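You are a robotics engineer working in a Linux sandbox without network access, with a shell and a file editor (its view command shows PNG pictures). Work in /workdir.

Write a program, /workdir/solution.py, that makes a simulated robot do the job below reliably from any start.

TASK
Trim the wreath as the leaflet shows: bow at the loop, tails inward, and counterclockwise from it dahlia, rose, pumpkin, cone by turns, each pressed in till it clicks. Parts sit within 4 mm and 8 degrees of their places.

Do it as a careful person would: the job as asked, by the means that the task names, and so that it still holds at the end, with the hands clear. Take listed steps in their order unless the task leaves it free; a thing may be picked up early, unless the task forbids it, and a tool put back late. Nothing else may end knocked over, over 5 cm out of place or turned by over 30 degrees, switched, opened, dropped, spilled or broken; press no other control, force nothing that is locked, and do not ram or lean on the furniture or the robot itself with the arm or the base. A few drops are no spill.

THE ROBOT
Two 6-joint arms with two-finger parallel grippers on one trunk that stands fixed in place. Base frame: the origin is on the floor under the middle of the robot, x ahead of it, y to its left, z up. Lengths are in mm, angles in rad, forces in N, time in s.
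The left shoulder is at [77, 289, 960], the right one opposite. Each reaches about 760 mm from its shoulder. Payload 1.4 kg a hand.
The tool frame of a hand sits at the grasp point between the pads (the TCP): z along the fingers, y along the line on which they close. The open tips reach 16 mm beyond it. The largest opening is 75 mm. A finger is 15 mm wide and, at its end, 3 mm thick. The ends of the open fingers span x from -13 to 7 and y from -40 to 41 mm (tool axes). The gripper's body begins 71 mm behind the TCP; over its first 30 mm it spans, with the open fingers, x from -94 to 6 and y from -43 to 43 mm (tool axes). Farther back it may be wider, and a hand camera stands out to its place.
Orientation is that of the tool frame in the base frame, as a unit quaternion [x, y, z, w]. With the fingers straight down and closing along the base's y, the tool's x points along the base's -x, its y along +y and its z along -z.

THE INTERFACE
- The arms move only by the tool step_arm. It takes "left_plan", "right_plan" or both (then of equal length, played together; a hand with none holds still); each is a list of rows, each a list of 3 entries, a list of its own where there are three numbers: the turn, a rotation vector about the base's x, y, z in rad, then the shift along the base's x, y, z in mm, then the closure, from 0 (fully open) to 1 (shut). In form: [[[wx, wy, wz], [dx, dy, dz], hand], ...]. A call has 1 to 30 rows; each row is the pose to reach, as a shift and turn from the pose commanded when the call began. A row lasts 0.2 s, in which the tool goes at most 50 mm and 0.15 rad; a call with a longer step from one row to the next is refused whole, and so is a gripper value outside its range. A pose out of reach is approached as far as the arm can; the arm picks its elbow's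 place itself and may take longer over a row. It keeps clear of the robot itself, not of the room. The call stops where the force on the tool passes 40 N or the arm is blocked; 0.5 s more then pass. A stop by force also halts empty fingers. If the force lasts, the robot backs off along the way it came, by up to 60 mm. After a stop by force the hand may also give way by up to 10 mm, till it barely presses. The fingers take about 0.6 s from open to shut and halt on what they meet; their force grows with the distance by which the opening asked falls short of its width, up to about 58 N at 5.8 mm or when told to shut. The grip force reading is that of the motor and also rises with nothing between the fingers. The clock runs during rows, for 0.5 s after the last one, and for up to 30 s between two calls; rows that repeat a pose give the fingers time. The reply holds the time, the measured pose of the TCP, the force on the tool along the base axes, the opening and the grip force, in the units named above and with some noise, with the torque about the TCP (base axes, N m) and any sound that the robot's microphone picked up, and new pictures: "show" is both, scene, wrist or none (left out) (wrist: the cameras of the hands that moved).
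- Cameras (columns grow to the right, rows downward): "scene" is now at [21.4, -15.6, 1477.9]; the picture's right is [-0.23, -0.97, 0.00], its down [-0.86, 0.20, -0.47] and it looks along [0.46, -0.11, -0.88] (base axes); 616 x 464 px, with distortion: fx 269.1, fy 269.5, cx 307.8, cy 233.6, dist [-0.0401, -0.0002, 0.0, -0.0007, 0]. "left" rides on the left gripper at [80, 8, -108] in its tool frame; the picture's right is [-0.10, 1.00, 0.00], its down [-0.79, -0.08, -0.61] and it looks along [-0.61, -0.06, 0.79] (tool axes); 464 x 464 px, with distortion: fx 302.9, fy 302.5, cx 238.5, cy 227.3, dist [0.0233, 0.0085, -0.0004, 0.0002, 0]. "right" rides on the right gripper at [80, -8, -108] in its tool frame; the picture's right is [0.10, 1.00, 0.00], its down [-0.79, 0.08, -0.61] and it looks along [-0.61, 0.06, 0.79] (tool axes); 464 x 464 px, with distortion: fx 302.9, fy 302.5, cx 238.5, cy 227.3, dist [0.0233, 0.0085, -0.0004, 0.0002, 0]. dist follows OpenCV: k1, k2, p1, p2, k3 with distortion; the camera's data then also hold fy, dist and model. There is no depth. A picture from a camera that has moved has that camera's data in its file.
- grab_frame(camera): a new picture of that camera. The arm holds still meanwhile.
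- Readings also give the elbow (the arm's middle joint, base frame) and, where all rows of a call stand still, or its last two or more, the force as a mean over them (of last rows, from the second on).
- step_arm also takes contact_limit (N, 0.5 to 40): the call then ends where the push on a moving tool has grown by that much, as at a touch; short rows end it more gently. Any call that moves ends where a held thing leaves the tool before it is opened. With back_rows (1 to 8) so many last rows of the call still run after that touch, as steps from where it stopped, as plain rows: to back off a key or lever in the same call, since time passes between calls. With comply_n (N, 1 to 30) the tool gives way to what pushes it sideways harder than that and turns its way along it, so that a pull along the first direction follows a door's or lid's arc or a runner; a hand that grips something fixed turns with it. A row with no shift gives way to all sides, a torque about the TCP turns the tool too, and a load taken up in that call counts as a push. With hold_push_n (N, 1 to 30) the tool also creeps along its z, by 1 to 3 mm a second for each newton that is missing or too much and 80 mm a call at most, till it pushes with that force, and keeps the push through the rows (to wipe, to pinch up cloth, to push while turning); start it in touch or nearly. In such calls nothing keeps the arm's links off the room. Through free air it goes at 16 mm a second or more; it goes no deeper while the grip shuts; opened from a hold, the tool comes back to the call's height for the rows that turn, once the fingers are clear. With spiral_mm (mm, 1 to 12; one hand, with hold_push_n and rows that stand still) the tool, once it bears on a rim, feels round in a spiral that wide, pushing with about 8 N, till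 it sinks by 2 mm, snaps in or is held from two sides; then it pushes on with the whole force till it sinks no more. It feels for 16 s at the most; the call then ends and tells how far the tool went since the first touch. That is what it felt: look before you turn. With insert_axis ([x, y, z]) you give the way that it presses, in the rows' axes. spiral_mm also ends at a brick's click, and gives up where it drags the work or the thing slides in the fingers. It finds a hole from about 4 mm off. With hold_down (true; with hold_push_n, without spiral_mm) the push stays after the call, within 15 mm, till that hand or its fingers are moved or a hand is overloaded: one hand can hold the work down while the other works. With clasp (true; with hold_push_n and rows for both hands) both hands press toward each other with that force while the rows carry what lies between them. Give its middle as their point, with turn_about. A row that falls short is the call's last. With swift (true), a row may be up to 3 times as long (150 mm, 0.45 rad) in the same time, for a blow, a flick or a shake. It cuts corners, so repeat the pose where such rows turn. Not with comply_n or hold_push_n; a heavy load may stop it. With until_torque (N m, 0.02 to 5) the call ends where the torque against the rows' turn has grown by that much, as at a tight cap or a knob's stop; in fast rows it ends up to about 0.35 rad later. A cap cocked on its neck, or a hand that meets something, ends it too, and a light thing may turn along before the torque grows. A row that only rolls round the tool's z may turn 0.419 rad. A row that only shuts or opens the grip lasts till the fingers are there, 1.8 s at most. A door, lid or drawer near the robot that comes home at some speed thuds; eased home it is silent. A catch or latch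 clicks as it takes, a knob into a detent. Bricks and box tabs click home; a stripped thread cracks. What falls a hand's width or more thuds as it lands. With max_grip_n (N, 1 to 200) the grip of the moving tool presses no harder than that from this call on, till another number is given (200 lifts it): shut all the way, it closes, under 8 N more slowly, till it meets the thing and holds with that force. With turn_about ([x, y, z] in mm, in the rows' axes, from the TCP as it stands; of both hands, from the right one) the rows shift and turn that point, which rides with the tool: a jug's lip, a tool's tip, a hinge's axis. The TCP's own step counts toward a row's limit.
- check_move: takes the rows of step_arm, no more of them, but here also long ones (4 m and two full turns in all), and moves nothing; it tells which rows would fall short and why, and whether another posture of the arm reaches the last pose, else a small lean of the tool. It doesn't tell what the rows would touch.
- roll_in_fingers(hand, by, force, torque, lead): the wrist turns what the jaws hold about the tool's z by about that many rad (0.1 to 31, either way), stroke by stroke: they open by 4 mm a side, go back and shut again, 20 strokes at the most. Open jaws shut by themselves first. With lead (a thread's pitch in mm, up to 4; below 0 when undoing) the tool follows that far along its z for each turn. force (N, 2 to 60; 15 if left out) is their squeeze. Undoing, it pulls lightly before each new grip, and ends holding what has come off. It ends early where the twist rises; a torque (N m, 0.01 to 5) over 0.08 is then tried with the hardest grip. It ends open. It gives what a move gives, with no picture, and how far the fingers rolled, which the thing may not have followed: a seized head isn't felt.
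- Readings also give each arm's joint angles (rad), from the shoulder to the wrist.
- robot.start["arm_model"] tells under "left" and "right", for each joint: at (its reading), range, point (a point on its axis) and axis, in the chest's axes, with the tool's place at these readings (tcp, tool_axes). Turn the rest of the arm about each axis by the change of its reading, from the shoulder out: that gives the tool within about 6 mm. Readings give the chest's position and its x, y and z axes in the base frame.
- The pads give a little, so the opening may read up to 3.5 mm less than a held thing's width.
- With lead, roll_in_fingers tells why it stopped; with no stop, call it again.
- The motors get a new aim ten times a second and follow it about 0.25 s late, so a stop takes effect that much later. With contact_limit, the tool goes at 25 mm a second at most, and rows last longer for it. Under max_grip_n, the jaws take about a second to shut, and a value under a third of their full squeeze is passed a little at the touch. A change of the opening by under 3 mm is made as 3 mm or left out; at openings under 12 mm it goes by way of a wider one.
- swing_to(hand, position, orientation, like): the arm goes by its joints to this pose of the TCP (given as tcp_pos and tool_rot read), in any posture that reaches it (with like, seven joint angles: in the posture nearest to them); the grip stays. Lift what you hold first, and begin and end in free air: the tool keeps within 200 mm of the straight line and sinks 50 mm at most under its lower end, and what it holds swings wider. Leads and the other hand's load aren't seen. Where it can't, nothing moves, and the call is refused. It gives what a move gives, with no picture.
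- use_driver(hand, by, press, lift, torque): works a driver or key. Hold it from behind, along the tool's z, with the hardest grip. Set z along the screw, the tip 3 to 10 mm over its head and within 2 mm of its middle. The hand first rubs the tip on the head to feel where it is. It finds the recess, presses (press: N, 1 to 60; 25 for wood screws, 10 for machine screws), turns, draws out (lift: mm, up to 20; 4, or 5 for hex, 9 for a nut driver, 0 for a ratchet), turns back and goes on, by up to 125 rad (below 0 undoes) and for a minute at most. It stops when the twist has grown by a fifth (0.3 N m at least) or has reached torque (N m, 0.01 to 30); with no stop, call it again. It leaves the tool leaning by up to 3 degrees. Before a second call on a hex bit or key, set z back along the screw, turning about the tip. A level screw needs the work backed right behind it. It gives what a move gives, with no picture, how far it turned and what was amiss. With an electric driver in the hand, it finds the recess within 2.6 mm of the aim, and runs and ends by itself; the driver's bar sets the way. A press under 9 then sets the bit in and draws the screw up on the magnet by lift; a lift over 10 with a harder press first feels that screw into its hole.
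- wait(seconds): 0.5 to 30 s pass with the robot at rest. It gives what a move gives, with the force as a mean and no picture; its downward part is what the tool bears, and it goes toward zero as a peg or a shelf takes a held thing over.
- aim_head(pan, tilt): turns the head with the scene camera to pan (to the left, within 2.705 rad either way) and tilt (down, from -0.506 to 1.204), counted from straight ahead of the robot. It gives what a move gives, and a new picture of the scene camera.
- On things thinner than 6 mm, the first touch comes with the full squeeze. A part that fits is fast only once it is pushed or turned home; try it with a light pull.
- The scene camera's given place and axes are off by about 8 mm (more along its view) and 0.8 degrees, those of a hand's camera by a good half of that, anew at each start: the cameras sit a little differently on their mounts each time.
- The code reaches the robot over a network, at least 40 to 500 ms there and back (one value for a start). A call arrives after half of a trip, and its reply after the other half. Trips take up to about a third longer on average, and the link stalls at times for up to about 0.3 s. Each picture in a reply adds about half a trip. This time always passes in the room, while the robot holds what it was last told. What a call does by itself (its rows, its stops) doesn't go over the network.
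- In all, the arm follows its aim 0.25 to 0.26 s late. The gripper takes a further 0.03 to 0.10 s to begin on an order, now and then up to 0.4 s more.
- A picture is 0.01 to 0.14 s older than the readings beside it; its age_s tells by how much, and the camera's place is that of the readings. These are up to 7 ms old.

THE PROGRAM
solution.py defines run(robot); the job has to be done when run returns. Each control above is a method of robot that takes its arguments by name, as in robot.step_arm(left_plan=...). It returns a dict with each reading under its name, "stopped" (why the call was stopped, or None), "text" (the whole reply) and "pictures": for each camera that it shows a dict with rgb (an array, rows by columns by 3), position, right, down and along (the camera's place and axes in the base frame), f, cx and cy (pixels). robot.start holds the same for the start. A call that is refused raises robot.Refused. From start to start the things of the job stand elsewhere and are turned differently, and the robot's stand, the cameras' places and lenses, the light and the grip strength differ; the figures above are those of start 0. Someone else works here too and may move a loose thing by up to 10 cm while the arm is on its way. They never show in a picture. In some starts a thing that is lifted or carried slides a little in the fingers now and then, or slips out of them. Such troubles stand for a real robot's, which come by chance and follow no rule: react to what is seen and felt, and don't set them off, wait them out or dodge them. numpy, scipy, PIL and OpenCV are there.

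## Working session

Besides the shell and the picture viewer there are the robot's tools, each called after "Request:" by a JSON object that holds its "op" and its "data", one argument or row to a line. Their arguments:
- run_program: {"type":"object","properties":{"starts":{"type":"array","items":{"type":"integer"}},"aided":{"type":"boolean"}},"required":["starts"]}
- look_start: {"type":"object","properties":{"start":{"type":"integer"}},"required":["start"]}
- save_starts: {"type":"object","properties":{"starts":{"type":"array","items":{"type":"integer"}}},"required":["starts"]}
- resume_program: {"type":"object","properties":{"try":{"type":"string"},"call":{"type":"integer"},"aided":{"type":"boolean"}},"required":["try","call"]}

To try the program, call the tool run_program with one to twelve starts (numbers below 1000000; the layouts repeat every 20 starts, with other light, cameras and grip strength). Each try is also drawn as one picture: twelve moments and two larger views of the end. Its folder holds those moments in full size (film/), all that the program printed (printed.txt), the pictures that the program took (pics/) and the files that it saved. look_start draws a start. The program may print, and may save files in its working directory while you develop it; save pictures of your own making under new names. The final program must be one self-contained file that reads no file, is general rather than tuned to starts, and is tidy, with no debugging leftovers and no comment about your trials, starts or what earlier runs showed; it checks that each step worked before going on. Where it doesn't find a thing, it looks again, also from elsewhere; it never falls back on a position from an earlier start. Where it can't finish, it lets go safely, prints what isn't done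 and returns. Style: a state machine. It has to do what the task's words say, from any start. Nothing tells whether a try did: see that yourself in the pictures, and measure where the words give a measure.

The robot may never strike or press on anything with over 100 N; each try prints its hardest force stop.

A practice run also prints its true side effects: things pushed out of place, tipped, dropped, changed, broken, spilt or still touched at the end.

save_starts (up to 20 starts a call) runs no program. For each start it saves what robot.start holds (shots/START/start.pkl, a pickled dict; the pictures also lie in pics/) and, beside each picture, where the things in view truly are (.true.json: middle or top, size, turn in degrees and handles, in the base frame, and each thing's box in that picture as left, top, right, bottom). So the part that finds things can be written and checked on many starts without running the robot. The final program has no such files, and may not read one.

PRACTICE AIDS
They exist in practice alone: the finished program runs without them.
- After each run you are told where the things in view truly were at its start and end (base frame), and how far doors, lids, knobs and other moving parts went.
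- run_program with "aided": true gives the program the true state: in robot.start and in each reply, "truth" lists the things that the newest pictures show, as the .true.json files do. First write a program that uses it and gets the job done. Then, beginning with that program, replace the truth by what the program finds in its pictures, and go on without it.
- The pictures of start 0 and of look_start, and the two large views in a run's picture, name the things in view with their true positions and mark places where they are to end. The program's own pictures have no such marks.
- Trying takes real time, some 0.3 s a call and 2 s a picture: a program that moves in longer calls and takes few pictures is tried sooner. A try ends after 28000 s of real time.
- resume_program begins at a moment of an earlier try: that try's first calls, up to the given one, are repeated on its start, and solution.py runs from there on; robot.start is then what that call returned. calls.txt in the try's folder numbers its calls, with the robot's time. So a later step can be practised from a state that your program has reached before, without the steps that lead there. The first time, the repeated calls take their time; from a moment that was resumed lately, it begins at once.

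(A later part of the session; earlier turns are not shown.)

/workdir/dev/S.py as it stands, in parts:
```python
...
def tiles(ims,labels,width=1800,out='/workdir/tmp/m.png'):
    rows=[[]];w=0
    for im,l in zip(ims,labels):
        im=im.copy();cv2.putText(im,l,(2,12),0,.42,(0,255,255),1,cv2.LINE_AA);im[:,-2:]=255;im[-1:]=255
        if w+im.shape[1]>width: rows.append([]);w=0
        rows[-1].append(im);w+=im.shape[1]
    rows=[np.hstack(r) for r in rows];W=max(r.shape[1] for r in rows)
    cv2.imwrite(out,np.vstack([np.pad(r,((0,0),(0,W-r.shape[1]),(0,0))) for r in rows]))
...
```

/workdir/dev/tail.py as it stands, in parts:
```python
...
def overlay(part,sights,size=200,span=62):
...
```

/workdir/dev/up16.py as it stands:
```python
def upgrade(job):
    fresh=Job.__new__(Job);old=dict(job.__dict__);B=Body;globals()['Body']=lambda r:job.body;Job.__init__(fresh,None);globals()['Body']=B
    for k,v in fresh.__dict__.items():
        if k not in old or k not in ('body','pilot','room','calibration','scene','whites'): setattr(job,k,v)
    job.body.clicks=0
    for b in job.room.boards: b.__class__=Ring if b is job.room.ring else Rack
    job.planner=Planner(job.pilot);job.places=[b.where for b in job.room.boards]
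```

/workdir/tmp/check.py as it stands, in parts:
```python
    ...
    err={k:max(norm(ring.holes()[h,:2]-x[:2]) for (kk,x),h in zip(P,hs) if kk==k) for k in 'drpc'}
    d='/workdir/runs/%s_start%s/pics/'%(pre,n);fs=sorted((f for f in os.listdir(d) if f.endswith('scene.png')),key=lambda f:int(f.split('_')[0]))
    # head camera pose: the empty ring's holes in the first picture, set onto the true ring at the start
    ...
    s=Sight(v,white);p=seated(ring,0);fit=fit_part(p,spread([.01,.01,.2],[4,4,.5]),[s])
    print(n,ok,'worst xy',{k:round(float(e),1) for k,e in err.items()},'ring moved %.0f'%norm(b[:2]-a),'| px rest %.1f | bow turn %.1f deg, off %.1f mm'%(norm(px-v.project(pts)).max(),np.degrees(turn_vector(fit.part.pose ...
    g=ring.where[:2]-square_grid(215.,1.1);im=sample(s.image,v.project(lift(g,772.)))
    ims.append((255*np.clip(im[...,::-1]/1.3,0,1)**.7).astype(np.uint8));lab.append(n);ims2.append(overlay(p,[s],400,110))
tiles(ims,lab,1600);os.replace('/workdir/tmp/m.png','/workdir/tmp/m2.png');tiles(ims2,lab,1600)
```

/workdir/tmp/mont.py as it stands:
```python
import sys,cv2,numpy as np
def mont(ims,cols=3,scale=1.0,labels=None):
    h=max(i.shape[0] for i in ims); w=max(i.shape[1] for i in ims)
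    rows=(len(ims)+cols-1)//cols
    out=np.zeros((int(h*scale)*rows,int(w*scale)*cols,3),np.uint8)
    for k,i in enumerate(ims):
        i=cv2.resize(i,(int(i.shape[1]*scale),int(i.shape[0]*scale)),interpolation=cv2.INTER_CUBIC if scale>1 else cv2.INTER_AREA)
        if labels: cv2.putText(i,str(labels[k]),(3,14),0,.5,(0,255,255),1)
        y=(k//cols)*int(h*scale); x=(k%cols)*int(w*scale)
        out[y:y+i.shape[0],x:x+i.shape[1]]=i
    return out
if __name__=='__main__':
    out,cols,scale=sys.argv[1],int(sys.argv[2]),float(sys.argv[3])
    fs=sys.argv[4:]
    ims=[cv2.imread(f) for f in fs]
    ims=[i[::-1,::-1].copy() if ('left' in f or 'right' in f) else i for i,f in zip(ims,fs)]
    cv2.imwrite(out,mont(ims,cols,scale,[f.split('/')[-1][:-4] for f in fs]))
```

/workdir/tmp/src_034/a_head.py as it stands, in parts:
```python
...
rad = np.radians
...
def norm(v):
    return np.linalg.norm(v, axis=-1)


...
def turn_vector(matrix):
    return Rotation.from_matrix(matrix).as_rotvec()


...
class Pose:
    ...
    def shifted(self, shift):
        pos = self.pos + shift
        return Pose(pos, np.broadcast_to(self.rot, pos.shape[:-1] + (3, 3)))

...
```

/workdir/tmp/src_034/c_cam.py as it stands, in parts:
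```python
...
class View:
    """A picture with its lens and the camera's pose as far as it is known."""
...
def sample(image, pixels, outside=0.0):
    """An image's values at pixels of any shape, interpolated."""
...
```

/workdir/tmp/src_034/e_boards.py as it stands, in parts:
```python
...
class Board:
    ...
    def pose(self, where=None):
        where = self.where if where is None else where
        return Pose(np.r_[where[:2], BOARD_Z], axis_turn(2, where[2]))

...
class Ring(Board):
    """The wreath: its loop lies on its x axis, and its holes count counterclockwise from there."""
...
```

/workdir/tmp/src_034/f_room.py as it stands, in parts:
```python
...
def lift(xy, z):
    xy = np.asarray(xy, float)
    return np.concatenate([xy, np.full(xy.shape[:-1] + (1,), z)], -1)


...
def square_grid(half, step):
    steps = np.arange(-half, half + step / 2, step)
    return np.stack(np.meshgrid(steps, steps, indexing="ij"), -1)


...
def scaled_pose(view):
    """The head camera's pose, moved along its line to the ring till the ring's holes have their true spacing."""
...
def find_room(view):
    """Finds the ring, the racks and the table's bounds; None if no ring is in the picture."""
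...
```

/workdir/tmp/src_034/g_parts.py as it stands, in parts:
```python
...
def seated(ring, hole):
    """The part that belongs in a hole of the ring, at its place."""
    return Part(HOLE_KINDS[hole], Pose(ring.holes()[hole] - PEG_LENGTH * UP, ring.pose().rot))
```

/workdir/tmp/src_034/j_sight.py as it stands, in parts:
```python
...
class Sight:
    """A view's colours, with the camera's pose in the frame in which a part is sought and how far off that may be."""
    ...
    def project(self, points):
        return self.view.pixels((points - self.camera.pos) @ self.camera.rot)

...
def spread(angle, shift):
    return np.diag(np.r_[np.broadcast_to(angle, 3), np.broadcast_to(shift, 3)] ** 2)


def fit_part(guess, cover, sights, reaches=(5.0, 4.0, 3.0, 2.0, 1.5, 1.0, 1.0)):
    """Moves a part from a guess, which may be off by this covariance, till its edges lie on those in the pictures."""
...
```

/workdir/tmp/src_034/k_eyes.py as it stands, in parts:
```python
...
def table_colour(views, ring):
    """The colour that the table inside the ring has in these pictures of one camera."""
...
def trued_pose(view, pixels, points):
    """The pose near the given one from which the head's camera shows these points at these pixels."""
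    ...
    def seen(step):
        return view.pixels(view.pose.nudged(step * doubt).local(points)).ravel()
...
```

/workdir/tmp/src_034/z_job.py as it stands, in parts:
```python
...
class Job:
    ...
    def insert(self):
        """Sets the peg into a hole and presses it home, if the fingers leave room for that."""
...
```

```bash
cd /workdir; wc -l runs/034_start170/calls.txt; head -20 runs/034_start170/calls.txt; ls runs/034_start170/pics | grep png | wc -l; wc -l src/*.py; cat src/z_job.py
```

```text
1558 runs/034_start170/calls.txt
1 3.6 s step_arm
2 7.3 s step_arm
3 8.5 s aim_head
4 14.8 s step_arm
5 16.0 s wait
6 17.2 s wait
7 17.3 s grab_frame
8 20.5 s step_arm
9 21.9 s wait
10 23.0 s wait
11 23.2 s grab_frame
12 26.2 s step_arm
13 27.4 s wait
14 28.6 s wait
15 28.7 s grab_frame
16 31.7 s step_arm
17 32.9 s wait
18 34.0 s wait
19 34.2 s grab_frame
20 39.4 s step_arm
213
   117 src/a_head.py
   136 src/b_kin.py
    63 src/c_cam.py
   137 src/d_body.py
   228 src/e_boards.py
   178 src/f_room.py
   120 src/g_parts.py
    98 src/h_space.py
   110 src/i_pilot.py
   277 src/j_sight.py
   127 src/k_eyes.py
    72 src/k_spot.py
   291 src/l_plans.py
   126 src/m_insert.py
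   416 src/z_job.py
  2496 total
# ---------------------------------------------------------------- the job, as a state machine

HEAD_AIMS = [(0.0, 1.0), (0.0, 0.9), (0.15, 1.05), (-0.15, 1.05)]
LEAST_LIKENESS = 200.0
MOST_ROUNDS = 18
MOST_SETBACKS = 40


class Job:
    """Each state is a method that returns the next state, or None at the end."""

    def __init__(self, robot):
        self.body = Body(robot)
        self.pilot = Pilot(self.body)
        self.room = self.calibration = self.planner = self.scene = self.places = None
        self.whites, self.searched = {}, {}
        self.part = self.hand = self.hole = self.handover = self.in_hand = None
        self.rounds = dict.fromkeys(KINDS, 0)
        self.duds, self.tried, self.missed, self.silent = [], [], [], []
        self.handlings = self.misses = self.setbacks = 0

    def run(self, state):
        while state is not None:
            checkpoint(self, state)  #dev
            try:
                state = state()
            except (Setback, ValueError, IndexError, cv2.error) as setback:
                print(f"Setback: {setback}.")
                note("SETBACK", setback, "" if isinstance(setback, Setback) else traceback.format_exc())  #dev
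                self.setbacks += 1
                state = self.recover if self.setbacks < MOST_SETBACKS + 4 else None
        self.report()

    def survey(self):
        """Finds the ring and what stands round it."""
        for hand in HANDS:
            self.park(hand)
        for pan, tilt in np.roll(HEAD_AIMS, -self.setbacks, 0).tolist():
            self.scene = View("scene", self.body.call("aim_head", pan=pan, tilt=tilt)["pictures"]["scene"])
            self.scene.pose = scaled_pose(self.scene)
            self.room = self.pilot.room = find_room(self.scene)
            if self.room is not None:
                return self.calibrate
        return None

    def calibrate(self):
        """Learns from the holes how the arms and cameras truly stand."""
        room = self.room
        self.calibration = Calibration(self.body.models, room.boards)
        pixels, loop_seen = self.scene.project(self.calibration.holes()), 0
        for hand in HANDS:
            views, seen = [], []
            for q in calibration_tour(self.pilot, hand):
                if self.pilot.travel(hand, q):
                    views.append(self.body.look(hand))
                    seen.append(self.calibration.add(views[-1]))
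            note("holes", [len(holes) for holes in seen])  #dev
            if sum(len(holes) > 0 for holes in seen) < max(3, 0.6 * len(seen)):
                raise Setback("the ring's holes aren't where they seemed to be")
            loop_seen += sum(0 in holes for holes in seen)
            self.calibration.add_fingertips(views)
            self.whites[hand] = table_colour([self.body.repose(view) for view in views], room.ring)
            self.park(hand)
        if loop_seen < 2:
            raise Setback("the ring's loop isn't where it seemed to be")
        self.calibration.digest()
        self.scene.pose = trued_pose(self.scene, pixels, self.calibration.holes())
        self.whites["scene"] = table_colour([self.scene], room.ring)
        again = find_room(self.scene) or room
        room.block, room.leaflet, room.wall, room.front = again.block, again.leaflet, again.wall, again.front
        self.planner, self.places = Planner(self.pilot), [board.where for board in room.boards]
        return self.choose

    def choose(self):
        """Looks over the table and settles on the next part."""
        self.overlook()
        if not self.due():
            return None
        self.planner.loose = self.likely_parts(self.scene)
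        return self.examine if self.settle_on(self.planner.loose) else self.search

    def search(self):
        """Looks for a missing part from close by, all over the table."""
        self.room.front = GRID_X[0]
        for hand in HANDS:
            for q in search_tour(self.pilot, hand):
                if self.pilot.travel(hand, q) and self.settle_on(self.likely_parts(self.body.look(hand))):
                    self.park(OTHER[self.hand])
                    return self.examine
            self.park(hand)
        self.rounds[self.due()[0]] += MOST_ROUNDS // 3
        return self.choose

    def examine(self):
        """Finds how the part and its near neighbours lie, from close looks."""
        planner, sights, fit, score = self.planner, [], None, -np.inf
        for count, q in enumerate(close_views(planner, self.hand, self.part.middle)):
            self.travel(self.hand, q)
            sights.append(self.sight(self.hand))
            if count:
                fit, score = self.seek_on_table(self.part, sights)
                directions = np.array([sight.camera.pos for sight in sights]) - fit.part.middle
                if score < 0 or fit.stem > 15 and angle_between(directions[:, None], directions).max() > rad(40):
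                    break
        if fit: note("EXAMINE", self.part.kind.name, self.hand, fit.part.middle, "tilt", np.degrees(angle_between(fit.part.axis, UP)), "score", score, "head", fit.head, "stem", fit.stem, "true", truth_near(self.part.kind, fit.part.middle))  #dev
        if score < LEAST_LIKENESS or (fit.stem < 6 and fit.head < 0.4) or planner.is_mistaken(fit.part):
            self.duds.append(self.part)
            raise Setback(f"no {self.part.kind.name} is where one seemed to be")
        self.part = fit.part
        self.hole = planner.hole_of(self.part)
        if self.hole is not None:
            return self.press_home
        for i, other in enumerate(planner.loose):
            if norm(other.middle - self.part.middle) < (85 if other.kind.round and self.part.kind.round else 120):
                fit, score = self.seek_on_table(other, sights)
                planner.loose[i] = fit.part if score > LEAST_LIKENESS else other
        return self.pick

    def pick(self):
        body, hand, part = self.body, self.hand, self.part
        grasp = self.planner.best_grasp(hand, part, self.missed)
        if grasp.cost > 1.5:
            grasp = min(grasp, self.planner.best_grasp(OTHER[hand], part, self.missed), key=lambda each: each.cost)
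        hand = self.hand = grasp.hand
        note("GRASP", hand, "cost", grasp.cost, grasp.tool.pos, "z", grasp.tool.rot[:, 2] * 10, "open", grasp.opening, "axis in hand", grasp.held.axis * 10)  #dev
        if not np.isfinite(grasp.cost):
            raise Setback(f"the {part.kind.name} is out of reach")
        self.missed.append(grasp.tool)
        self.park(OTHER[hand])
        body.grip(hand, grasp.opening)
        self.travel(hand, body.models[hand].joints(lifted(grasp.tool, grasp.opening)))
        sight = self.sight(hand)
        shown = likeness(part, sight)[0]
        note("  last look", shown)  #dev
        if shown < 0 and sum(same_place(part, other) for other in self.tried) < 2:
            raise Setback(f"the {part.kind.name} is no longer there")
        above = grasp.tool.shifted(45 * way_up(grasp.tool))
        if (body.straight(hand, above, pace=0.4) or body.settle(hand, above, 2.5, tries=1) > 12
                or body.straight(hand, grasp.tool, pace=0.3) or body.settle(hand, grasp.tool, 1.2, tries=5) > 6):
            raise Setback(f"the way to the {part.kind.name} is blocked")
        self.close_on(hand, grasp, part.on(body.tool(hand).inverse()))
        start = body.tool(hand)
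        drawn = start.shifted(28 * UP)
        if body.straight(hand, drawn, pace=0.3) or body.settle(hand, drawn, 10, tries=1) > 16:
            body.straight(hand, start, pace=0.4)
            self.release(hand)
            raise Setback(f"the {part.kind.name} is stuck")
        self.rise(hand)
        self.missed.pop()
        return self.inspect

    def inspect(self):
        """Measures with both hands' cameras how the part sits in the fingers."""
        body, hand, other = self.body, self.hand, OTHER[self.hand]
        middle = lift(self.room.ring.where[:2], PASS_Z)
        self.park(other)
        tool, held = Pose(middle, leaning(outward(hand, middle), rad(35))), self.pilot.loads[hand]
        self.travel(hand, body.models[hand].joints(lifted(tool, body.width(hand), held)))
        sights = [self.sight(hand, hand)]
        for attempt in range(3):
            q = side_view(self.pilot, hand, sights)
            if q is not None and self.pilot.travel(other, q):
                sights.append(self.sight(other, hand))
            fit, score = seek_part(held.kind, sights, held.middle, 12.0, expected=held)
            note("INSPECT", hand, "w", body.width(hand), "middle", fit.part.middle, "axis", fit.part.axis * 10, "tip moved", fit.part.pose.pos - held.pose.pos, "score", score, "head", fit.head, "stem", fit.stem, "doubt", np.degrees(fit.tilt_doubt), 0.0)  #dev
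            held = self.pilot.loads[hand] = fit.part
            self.in_hand = InHand(held, sights[0])
            if fit.tilt_doubt < rad(2.2) and fit.stem > 20 and (attempt or self.in_hand.stem > 8 and not self.misses):
                break
        self.check_load(hand)
        if score < 0:
            raise Setback(f"the {held.kind.name} doesn't show in the fingers")
        firm = body.width(hand) > 0.7 * held.kind.width
        cost = self.planner.best_seat(hand, held)[0] + 2.0 * self.misses if firm else np.inf
        note("  seat cost", cost)  #dev
        if cost > 1.5 and self.handlings < 5:
            self.handover = self.planner.best_pass(hand, held)
            if self.handover is not None and self.handover[1].cost + PASS_COST < cost:
                return self.hand_over
        return self.insert if cost < 6 else self.lay_down

    def hand_over(self):
        """Passes the part to the other hand, which takes it in a better grip."""
        body, giver, (tool, grasp) = self.body, self.hand, self.handover
        taker = grasp.hand
        note("PASS", giver, "cost", grasp.cost, "width", grasp.width, "axis in taker", grasp.held.axis * 10, "giver z", tool.rot[:, 2] * 10, "taker z", grasp.tool.rot[:, 2] * 10)  #dev
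        self.handlings += 1
        self.park(taker)
        self.travel(giver, body.models[giver].joints(tool))
        body.grip(taker, grasp.opening)
        self.travel(taker, body.models[taker].joints(backed(body.tool(giver) @ tool.inverse() @ grasp.tool, 55)))
        giving = body.tool(giver)
        goal = giving @ tool.inverse() @ grasp.tool
        body.settle(taker, backed(goal, 55), 1.5, tries=1)
        try:
            stopped = body.straight(taker, goal, pace=0.3) or body.settle(taker, goal, 1.1, tries=5) > 4
            note("  giver pushed", body.tool(giver).gap(giving)[0])  #dev
            if stopped or body.tool(giver).gap(giving)[0] > 5:
                raise Setback("the hands met")
            self.check_load(giver)
            self.close_on(taker, grasp, self.pilot.loads[giver].on(body.tool(taker).inverse() @ body.tool(giver)))
            body.grip(giver, body.width(giver) + 12)
            self.pilot.loads[giver], self.hand, self.misses = None, taker, 0
        finally:
            empty = OTHER[self.hand]
            body.straight(empty, backed(body.tool(empty), 55), pace=0.4)
        self.check_load(taker)
        return self.inspect

    def insert(self):
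        """Sets the peg into a hole and presses it home, if the fingers leave room for that."""
        body, hand, ring = self.body, self.hand, self.room.ring
        self.park(OTHER[hand])
        held = self.pilot.loads[hand]
        _, hole, rot = self.planner.best_seat(hand, held)
        rot = rot @ held.pose.rot.T
        note("SEAT", hole, "cost", _, "z", rot[:, 2] * 10)  #dev
        place = ring.holes()[hole]
        self.travel(hand, hole_view(self.planner, hand, Pose(place - rot @ held.pose.pos, rot), place))
        sight = self.sight(hand, hand)
        self.calibration.relocate(ring, ring.where, 2.5)
        seen = self.calibration.add(sight.view, 4.0, self.planner.filled)
        self.calibration.digest()
        slid = InHand(held, sight).slide(self.in_hand)
        note("  holes", seen, hole in seen, "moved", ring.holes()[hole] - place, "slid", slid, "stems", InHand(held, sight).stem, self.in_hand.stem)  #dev
        if not any(seen < len(HOLE_KINDS)):
            raise Setback("the ring's holes aren't where they were")
        if slid > 2.0 + self.handlings / 2:
            raise Setback(f"the {held.kind.name} has slid in the fingers")
        place = ring.holes()[hole]
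        tool = Pose(place - rot @ held.pose.pos, rot)
        self.travel(hand, body.models[hand].joints(lifted(tool, body.width(hand), held)))
        if body.straight(hand, tool.shifted(12 * UP), pace=0.5):
            raise Setback("the way to the hole is blocked")
        room = self.planner.finger_room(tool.shifted(-PEG_LENGTH * UP), body.width(hand))
        insertion = Insertion(body, hand, held, rot, place, PEG_LENGTH + min(room, 0), self.searched.get((hand, hole)))
        clicks = body.clicks
        if not any(insertion.peck() for attempt in range(10)):
            self.searched[hand, hole] = insertion.chances
            insertion.withdraw()
            self.misses += 1
            raise Setback(f"the {held.kind.name} didn't find its hole")
        if room > 1.5 and norm(held.middle) < 25 and body.clicks == clicks:
            insertion.press([22.0, 28.0], [0.15, 0.27], -PEG_LENGTH)
        clicked = body.clicks > clicks
        note("DONE" if clicked else "SET", hole, "pecks", len(insertion.touches) + 1, "room", room, "tip", insertion.offset())  #dev
        if clicked:
            self.planner.filled.add(hole)
        self.release(hand)
        self.part = seated(ring, hole)
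        return self.choose if clicked else self.examine

    def press_home(self):
        """Presses with the fingertips on a part that stands in its hole."""
        body, kind = self.body, self.part.kind
        crown, opening = self.part.pose.place(kind.corners[:, 2].max() * UP), 14.0 * kind.round
        hand, tool = self.planner.best_press(crown, opening)
        note("TAMP", hand, crown, "z", tool.rot[:, 2] * 10)  #dev
        self.park(OTHER[hand])
        body.grip(hand, opening)
        self.travel(hand, body.models[hand].joints(lifted(tool.shifted(15 * UP), opening)))
        touch = Touch(body, hand, FINGER_END, tool.rot, crown)
        for height in (12.0, 7.0, 7.0):
            touch.go(touch.joints([0.0, 0.0], height))
        touch.push(1.5, sink=8.0)
        clicked = touch.press([22.0, 29.0], [0.0, 0.07, 0.14], 12.0)
        note("DONE" if clicked else "SILENT", self.hole)  #dev
        self.rise(hand)
        self.silent = [hole for hole in self.silent if hole != self.hole] if clicked else self.silent + [self.hole]
        if clicked or self.silent.count(self.hole) > 2:
            self.planner.filled.add(self.hole)
            return self.choose
        self.hand = hand
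        body.grip(hand, FULL_OPENING)
        return self.examine

    def lay_down(self):
        """Lets go of the part on the table inside the ring."""
        body, hand = self.body, self.hand
        held = self.pilot.loads[hand]
        places = lift(self.room.ring.where[:2] + square_grid(32.0, 32.0).reshape(-1, 2), TABLE_Z)
        crowding = tightness(parts_distance(self.planner.loose, places + 20 * UP) - 35) + norm(places - places[4]) / 50
        swing, lean = grid_of(rad(np.arange(-180, 180, 20)), rad(np.arange(-30, 51, 10)))
        rot = leaning(swing, lean)
        lowest = (held.pose.place(held.kind.corners) @ rot[:, 2].T).min(0)
        tools = Pose(places[crowding.argmin()] - apply(rot, held.middle) * [1, 1, 0] + np.outer(2 - lowest, UP), rot)
        tool = tools[(self.planner.pose_costs(hand, tools, body.width(hand) + 10) - rot[:, 2] @ held.axis).argmin()]
        self.park(OTHER[hand])
        self.travel(hand, body.models[hand].joints(lifted(tool, body.width(hand), held)))
        body.straight(hand, tool, pace=0.4)
        self.release(hand)
        return self.choose

    def recover(self):
        """Brings the hands into the free air and goes on with what they still hold."""
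        self.body.call("wait", seconds=0.5)
        for hand in HANDS:
            if self.body.width(hand) < 3:
                self.pilot.loads[hand] = None
            self.rise(hand)
        if self.planner is None:
            return self.survey if self.setbacks < 4 else None
        if self.pilot.loads[self.hand or "left"] is None:
            return self.choose
        self.handlings += 1
        if self.handlings > 6 or self.setbacks >= MOST_SETBACKS:
            return self.lay_down
        self.overlook()
        return self.inspect

    def report(self):
        filled = self.planner.filled if self.planner else set()
        for hole, kind in enumerate(HOLE_KINDS):
            if hole not in filled or hole in self.silent:
                print(f"Not done: the {kind.name} at hole {hole}", "didn't click." if hole in filled else "isn't in.")
        print(f"{len(filled - set(self.silent))} of {len(HOLE_KINDS)} parts have clicked home.")

    # Steps that the states share.

    def due(self):
        """The kinds that are still to be done, in the leaflet's order."""
        return [kind for kind in KINDS
                if self.planner.free_holes(kind) and self.rounds[kind] < MOST_ROUNDS and self.setbacks < MOST_SETBACKS]

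    def overlook(self):
        """Takes a new picture of the table, clear of the arms, and follows any board that has been moved."""
        for hand in HANDS:
            self.park(hand)
        view = View("scene", self.body.call("grab_frame", camera="scene")["pictures"]["scene"])
        view.pose = self.scene.pose
        for board, place in zip(self.room.boards, self.places):
            where = traced(board, place, self.scene, view)
            if min(norm((where - known) * [1, 1, 130]) for known in (place, board.where)) > 7:
                note("BOARD MOVED", where - board.where)  #dev
                self.calibration.relocate(board, where, 4.0)
        self.scene, self.places = view, [board.where for board in self.room.boards]

    def likely_parts(self, view):
        """The loose parts that a picture shows, as many of each kind as are missing."""
        planner = self.planner
        spots = spot_parts(view, self.whites[view.camera], self.room, planner.sockets(), planner.placed())
        for spot in spots:
            spot.score -= 0.3 * sum(same_place(spot.part, dud) for dud in self.duds)
        spots = sorted((spot for spot in spots if spot.score > 0.3), key=lambda spot: -spot.score)
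        note("spots", [(s.part.middle[:2].round().tolist(), round(float(s.score), 2)) for s in spots if s.part.kind is self.due()[0]][:6])  #dev
        return [part for kind in KINDS for part in
                [spot.part for spot in spots if spot.part.kind is kind][:len(planner.free_holes(kind))]]

    def settle_on(self, parts):
        """Chooses the part of the due kind that has given least trouble; tells whether there is one."""
        candidates = [part for part in parts if [part.kind] == self.due()[:1]]
        if candidates:
            self.part = min(candidates, key=lambda part: sum(same_place(part, other) for other in self.tried))
            self.planner.loose = [part for part in self.planner.loose if not same_place(part, self.part)]
            self.tried.append(self.part)
            self.hand = min(HANDS, key=lambda hand: norm(self.part.middle - arm_base(hand)))
            self.rounds[self.part.kind] += 1
            self.handlings = self.misses = 0
        return bool(candidates)

    def sight(self, hand, holder=None):
        """A look with a hand's camera at the table, or at what a hand holds."""
        view = self.body.look(hand)
        hands = [(self.body.tool(each), self.body.width(each)) for each in (HANDS if holder else [hand])]
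        if holder is None:
            return Sight(view, self.whites[hand], hands)
        return Sight(view, self.whites[hand], hands, self.body.tool(holder), 0.3 if holder == hand else 1.2)

    def seek_on_table(self, part, sights):
        seat = seated(self.room.ring, 0)
        expected = seat if part.kind is BOW and norm(part.middle - seat.middle) < 45 else None
        centre = lift(part.middle[:2], TABLE_Z + 34)
        return seek_part(part.kind, sights, centre, [24.0, 24.0, 21.0], self.planner.sockets(), expected)

    def check_load(self, hand):
        if self.pilot.loads[hand] is not None and self.body.width(hand) < 3:
            raise Setback(f"the {self.pilot.loads[hand].kind.name} has slipped out of the fingers")

    def travel(self, hand, q):
        arrived = self.pilot.travel(hand, q)
        self.check_load(hand)
        if not arrived:
            raise Setback(f"the {hand} hand didn't get through")

    def park(self, hand):
        if not self.pilot.rest(hand):
            raise Setback(f"the {hand} hand didn't get to its rest")
        if self.pilot.loads[hand] is None:
            self.body.grip(hand, FULL_OPENING)

    def rise(self, hand):
        """Lifts a hand into the free air, slanting away from the robot where its body is in the way."""
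        for ahead in (0.0, 25.0, 50.0):
            tool = self.body.tool(hand)
            goal = lifted(tool, self.body.width(hand), self.pilot.loads[hand])
            if tool.gap(goal)[0] < 4 or self.body.straight(hand, goal.shifted([ahead, 0, 0]), pace=0.4) != FELL_SHORT:
                break
        self.check_load(hand)

    def close_on(self, hand, grasp, held):
        width = self.body.grip(hand, 0.0)
        if not 0.35 * grasp.width < width < grasp.width + 18:
            self.body.grip(hand, grasp.opening)
            raise Setback(f"the fingers missed the {held.kind.name}")
        self.pilot.loads[hand] = Part(held.kind, held.pose.shifted([0.0, grasp.held.middle[1] - held.middle[1], 0.0]))

    def release(self, hand):
        self.body.grip(hand, self.body.width(hand) + 9)
        self.pilot.loads[hand] = None
        self.rise(hand)
        self.body.grip(hand, FULL_OPENING)


def run(robot):
    job = Job(robot)
    job.run(job.survey)
```

View /workdir/runs/034_start170/film.png

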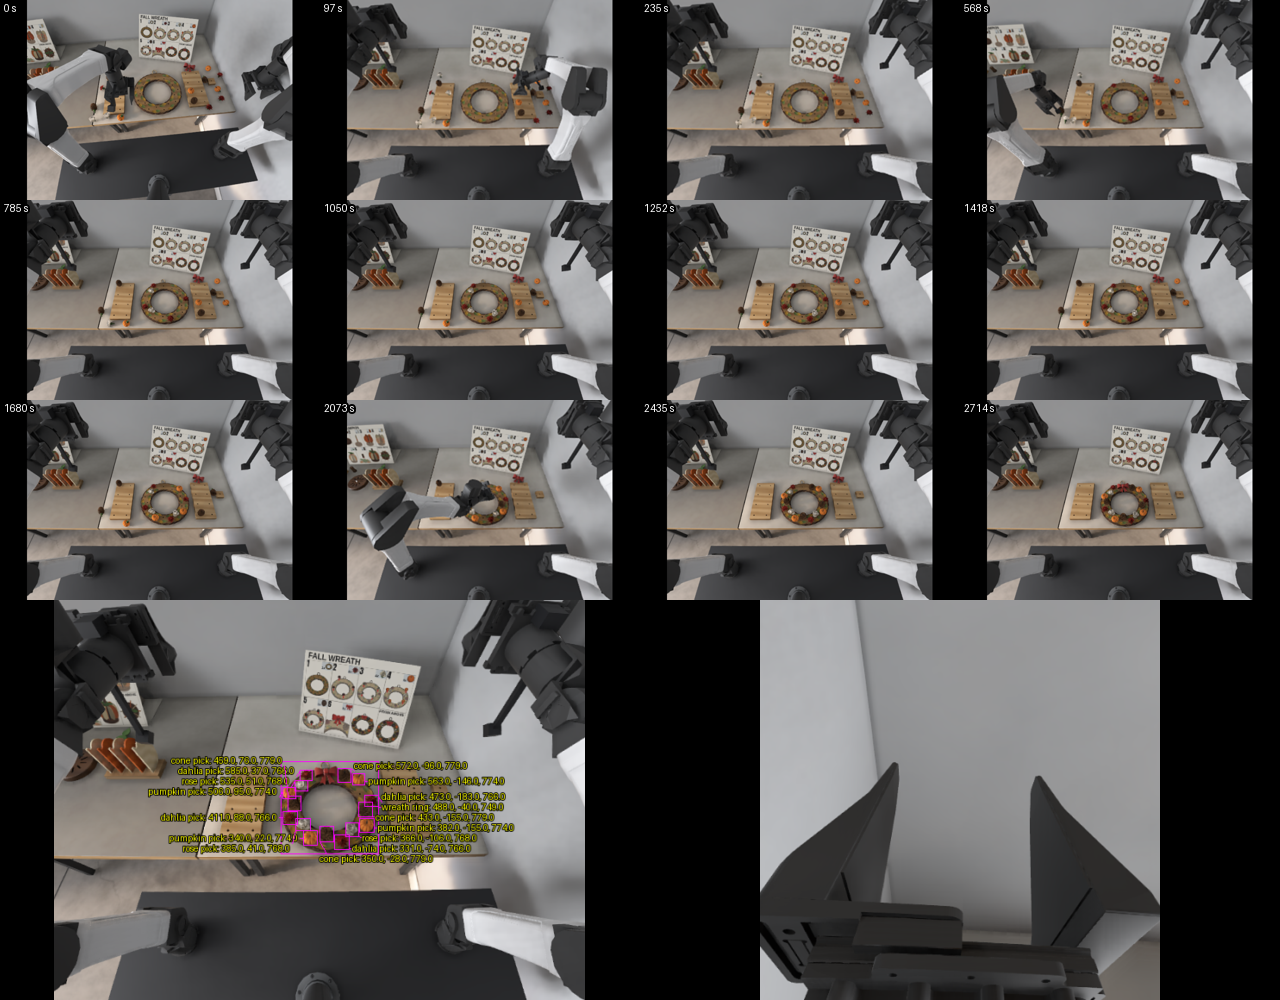

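```bash
cd /workdir; awk '$2>520 && $2<720' runs/034_start170/calls.txt | tr '\n' ';'; echo; ls runs/034_start170/pics | grep png | sort -n | awk -F_ '$1>250 && $1<470' | tr '\n' ' '; cat dev/S.py | head -60
```

```text
310 521.9 s step_arm;311 527.3 s step_arm;312 528.4 s step_arm;313 529.7 s step_arm;314 531.8 s step_arm;315 533.0 s step_arm;316 536.7 s step_arm;317 537.9 s wait;318 538.0 s grab_frame;319 545.7 s step_arm;320 546.9 s wait;321 548.0 s wait;322 548.2 s grab_frame;323 552.8 s step_arm;324 554.3 s step_arm;325 555.4 s wait;326 556.6 s wait;327 556.8 s grab_frame;328 564.0 s step_arm;329 566.3 s step_arm;330 568.2 s step_arm;331 569.3 s wait;332 570.5 s wait;333 570.6 s grab_frame;334 572.4 s step_arm;335 573.6 s wait;336 574.5 s step_arm;337 576.1 s step_arm;338 577.3 s wait;339 578.2 s step_arm;340 579.5 s step_arm;341 580.7 s step_arm;342 581.9 s wait;343 583.8 s step_arm;344 585.5 s step_arm;345 586.7 s wait;346 590.0 s step_arm;347 591.1 s wait;348 592.6 s step_arm;349 592.8 s grab_frame;350 600.8 s step_arm;351 601.9 s wait;352 603.1 s wait;353 604.3 s wait;354 604.4 s grab_frame;355 609.2 s step_arm;356 610.4 s step_arm;357 611.6 s wait;358 612.8 s wait;359 612.9 s grab_frame;360 615.6 s step_arm;361 619.8 s step_arm;362 623.1 s step_arm;363 624.2 s wait;364 625.4 s wait;365 625.6 s grab_frame;366 627.1 s step_arm;367 628.2 s wait;368 629.4 s wait;369 630.9 s step_arm;370 632.0 s wait;371 633.2 s wait;372 634.1 s step_arm;373 634.9 s step_arm;374 636.2 s step_arm;375 637.5 s step_arm;376 638.6 s wait;377 640.5 s step_arm;378 643.8 s step_arm;379 645.0 s wait;380 646.1 s wait;381 646.3 s grab_frame;382 649.8 s step_arm;383 651.6 s step_arm;384 652.8 s wait;385 654.0 s wait;386 654.1 s grab_frame;387 657.2 s step_arm;388 660.1 s step_arm;389 661.2 s wait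;390 663.7 s step_arm;391 664.8 s wait;392 666.0 s wait;393 666.1 s grab_frame;394 667.9 s step_arm;395 669.1 s wait;396 670.2 s wait;397 671.9 s step_arm;398 673.0 s step_arm;399 675.1 s step_arm;400 676.8 s step_arm;401 682.2 s step_arm;402 683.3 s step_arm;403 684.6 s step_arm;404 686.5 s step_arm;405 687.7 s step_arm;406 691.2 s step_arm;407 692.4 s wait;408 692.6 s grab_frame;409 699.3 s step_arm;410 700.5 s wait;411 701.7 s wait;412 701.8 s grab_frame;413 706.6 s step_arm;414 707.8 s wait;415 708.9 s wait;416 709.1 s grab_frame;417 712.2 s step_arm;418 715.9 s step_arm;419 717.2 s step_arm;420 718.4 s wait;421 719.5 s wait;
263_right.png 269_left.png 276_right.png 295_scene.png 299_left.png 304_left.png 311_left.png 329_left.png 334_right.png 342_left.png 361_scene.png 365_left.png 370_left.png 377_left.png 393_scene.png 398_left.png 403_left.png 410_left.png 426_left.png 431_right.png 439_left.png 455_scene.png 459_left.png 463_left.png import sys,glob,pickle,time,os
sys.path.insert(0,'/workdir/tmp')
for _f in sorted(glob.glob('/workdir/src/*.py'))+['/workdir/dev/tail.py']: exec(compile(open(_f).read(),_f,'exec'))
np.set_printoptions(precision=2,suppress=True,linewidth=170)
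from mont import mont
class _Q:
    n=0;clock=0;truth=None
    def say(s,*a): print(*a)
LOG=_Q()
def read_pose(r,h): return Pose(np.array(r[h+'_tcp_pos'],float),Rotation.from_quat(r[h+'_tool_rot']).as_matrix())
def models_of(start): return {h:ArmModel(h,read_pose(start,h).inverse()@given_pose(start['pictures'][h])) for h in HANDS}
def true_ring(start):
    t=[t for t in start['truth'] if 'ring' in t['name']][0];a=rad(t['yaw']+90)
    return Ring(np.array([t['centre'][0]-21*np.cos(a),t['centre'][1]-21*np.sin(a),a]))
def read_log(run,want=None):
    "list of (name,args,reply); pictures decoded for the calls in want (all if None). Index = call number less the resume offset"
    L=[];f=open('/workdir/runs/%s/log.pk'%run,'rb')
    while True:
        try: n,k,r=pickle.load(f)
        except Exception: return L
        if want is None or len(L) in want:
            for p in r['pictures'].values(): p['rgb']=cv2.imdecode(p['rgb'],1)
        else: r['pictures']={}
        L.append((n,k,r))
def offset_of(run):
    import re;m=re.search(r"^RESUME=\('[^']*', (\d+)",open('/workdir/runs/%s/solution.py'%run).read(),re.M);return int(m.group(1)) if m else 0
def state_of(run,call=None):
    cs=sorted(int(f.split('state')[-1][:-3]) for f in glob.glob('/workdir/runs/%s/state*.pk'%run))
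    c=cs[0] if call is None else max(x for x in cs if x<=call)
    return restore('/workdir/runs/%s/state%d.pk'%(run,c))[0]
def log_views(L,models):
    play={h:0. for h in HANDS};prev=L[0][2];out=[]
    for i,(n,k,r) in enumerate(L):
        r={**prev,'pictures':{},**r}
        for h in HANDS:
            dq=inverse(h,read_pose(r,h))[0]-inverse(h,read_pose(prev,h))[0];play[h]=np.clip(play[h]+dq,-ArmModel.BASE_PLAY,ArmModel.BASE_PLAY)
        prev=r
        for c,p in r.get('pictures',{}).items():
            if n=='grab_frame' and c!=k['camera']:continue
            v=View(c,p);v.call=i;v.r=r;v.qs={h:inverse(h,read_pose(r,h))-np.eye(6)[0]*play[h] for h in HANDS}
            if c in HANDS:
                v.q=inverse(c,v.pose@models[c].given_mount.inverse());v.q[0]-=play[c];v.opening=r[c+'_width']
            out.append(v)
    return out
def repose(v,models):
    if v.camera in HANDS: m=models[v.camera];v.tool=m.tool(v.q);v.pose=v.tool@m.mount()
def up(v): return (v.rgb[::-1,::-1,::-1] if v.camera!='scene' else v.rgb[...,::-1]).copy()
def true_things(L):
    T=[]
    for n,k,r in L:
        for t in r.get('truth') or []:
            if ('pick' in t['name'] or 'bow' in t['name']) and not any(u['name']==t['name'] and norm(np.array(u['centre'])-t['centre'])<10 for u in T): T.append(t)
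    return T
_logs={}
def load_fit(path):
    kind,S,a,k,fit,score,truth=restore(path);run=path.split('runs/')[1].split('/')[0]
    if run not in _logs:
        _logs.clear();f=open('/workdir/runs/%s/log.pk'%run,'rb');_logs[run]=[]
        try:
            while True: _logs[run].append(pickle.load(f)[2]['pictures'])
```

```bash
cd /workdir; cat > tmp/v1.py <<'E'
import sys;sys.path.insert(0,'/workdir/dev')
from S import *
d='/workdir/runs/%s/pics/'%sys.argv[1];a,b=int(sys.argv[2]),int(sys.argv[3])
fs=sorted((f for f in os.listdir(d) if f.endswith('png') and a<=int(f.split('_')[0])<=b),key=lambda f:int(f.split('_')[0]))
ims=[]
for f in fs:
    im=cv2.imread(d+f)
    im=im[::-1,::-1].copy() if 'scene' not in f else im[:464,40:504].copy()
    ims.append(im)
tiles(ims,fs,1800)
E
python3 tmp/v1.py 034_start170 361 431
```

```text
(no output)
```

View /workdir/tmp/m.png

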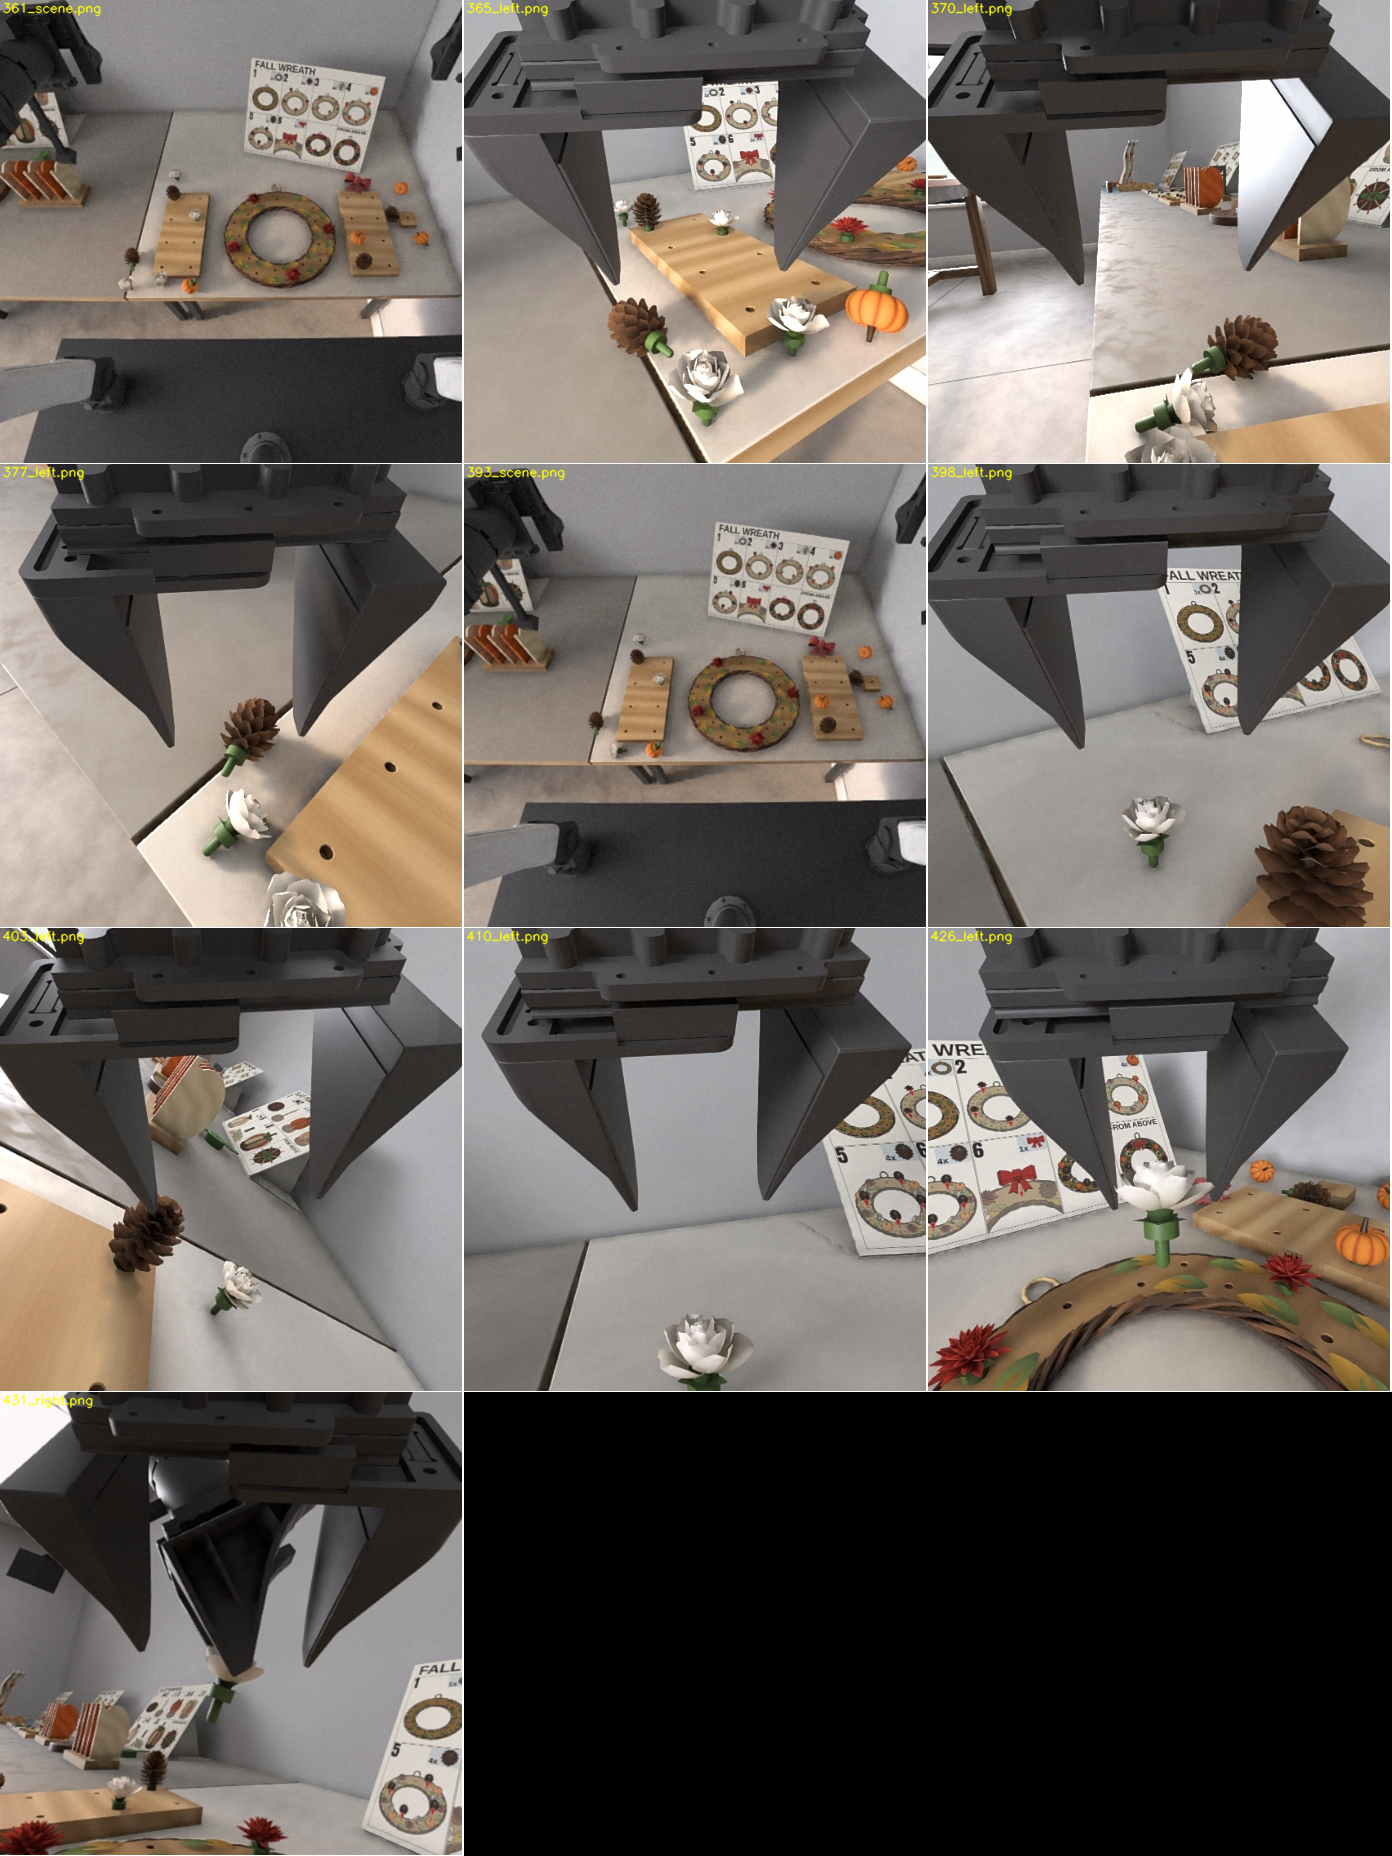

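```bash
cd /workdir; cat > tmp/check2.py <<'E'
"check2.py PREFIX: end states from the told ring poses (tmp/ringPREFIX.txt) and the last head picture"
import sys,json;sys.path.insert(0,'/workdir/dev')
from S import *
pre=sys.argv[1];ims=[];ims2=[];lab=[]
def load(d,f):
    J=json.load(open(d+f[:-3]+'json'));J['rgb']=cv2.imread(d+f)[...,::-1];return View('scene',J)
for line in open('/workdir/tmp/ring%s.txt'%pre):
    n,a,b=line.strip().split('|');a=np.array(a.split(),float);b=np.array(b.split(),float);yaw=rad(b[2]+90)
    ring=Ring(np.r_[b[:2]-21*np.array([np.cos(yaw),np.sin(yaw)]),yaw])
    d='/workdir/runs/%s_start%s/pics/'%(pre,n);fs=sorted((f for f in os.listdir(d) if f.endswith('scene.png')),key=lambda f:int(f.split('_')[0]))
    first=load(d,[f for f in fs if int(f.split('_')[0])>0][0]);first.pose=scaled_pose(first);seen=find_room(first).ring
    v=load(d,fs[-1]);v.pose=first.pose.shifted(np.r_[a-21*np.array([np.cos(seen.where[2]),np.sin(seen.where[2])])-seen.where[:2],0]);white=table_colour([v],ring)
    for reaches in ((8,5,3,2,1),(3,2,1,1)):
        s=Sight(v,white);pts=np.array([seated(ring,h).middle for h in range(1,17,2)])
        px=np.array([v.project(fit_part(seated(ring,h),spread(.001,[6,6,.1]),[s],reaches).part.middle) for h in range(1,17,2)])
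        v.pose=trued_pose(v,np.tile(px,(4,1)),np.tile(pts,(4,1)))
    s=Sight(v,white);p=seated(ring,0);fit=fit_part(p,spread([.01,.01,.2],[4,4,.5]),[s])
    print(n,'ring moved %.0f'%norm(b[:2]-a),'| px rest %.1f | bow turn %.1f deg, off %.1f mm'%(norm(px-v.project(pts)).max(),np.degrees(turn_vector(fit.part.pose.rot@p.pose.rot.T)[2]),norm(fit.part.middle-p.middle)))
    g=ring.where[:2]-square_grid(215.,1.1);im=sample(s.image,v.project(lift(g,772.)))
    ims.append((255*np.clip(im[...,::-1]/1.3,0,1)**.7).astype(np.uint8));lab.append(n);ims2.append(overlay(p,[s],400,110))
tiles(ims,lab,1600);os.replace('/workdir/tmp/m.png','/workdir/tmp/m2.png');tiles(ims2,lab,1600)
E
cat > tmp/ring034.txt <<'E'
176|537 66|519 61 -91
196|537 66|526 61 -93
216|537 66|529 64 -93
170|506 -42|488 -40 -87
169|508 -20|505 -19 -92
153|531 -30|521 -30 -87
140|431 -80|429 -81 -90
141|473 35|460 31 -92
143|431 20|427 21 -90
146|428 -5|420 -3 -89
151|431 70|427 70 -89
157|444 20|439 22 -94
E
python3 tmp/check2.py 034; grep -c slipped runs/02[6-9]_*/printed.txt runs/034*/printed.txt | grep -v ':0'
```

```text
176 ring moved 19 | px rest 1.1 | bow turn -0.3 deg, off 0.8 mm
196 ring moved 12 | px rest 0.9 | bow turn -0.8 deg, off 2.8 mm
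216 ring moved 8 | px rest 1.5 | bow turn 0.5 deg, off 1.4 mm
170 ring moved 18 | px rest 1.6 | bow turn 0.6 deg, off 5.6 mm
169 ring moved 3 | px rest 0.9 | bow turn -0.3 deg, off 1.8 mm
153 ring moved 10 | px rest 1.2 | bow turn -0.6 deg, off 3.0 mm
140 ring moved 2 | px rest 1.3 | bow turn -0.1 deg, off 1.6 mm
141 ring moved 14 | px rest 1.3 | bow turn -0.2 deg, off 0.9 mm
143 ring moved 4 | px rest 1.1 | bow turn 1.4 deg, off 0.4 mm
146 ring moved 8 | px rest 1.0 | bow turn -0.5 deg, off 1.2 mm
151 ring moved 4 | px rest 1.3 | bow turn 0.3 deg, off 1.8 mm
157 ring moved 5 | px rest 1.2 | bow turn -0.1 deg, off 1.8 mm
runs/026_start26/printed.txt:1
runs/034_start151/printed.txt:1
runs/034_start153/printed.txt:1
runs/034_start170/printed.txt:1
```

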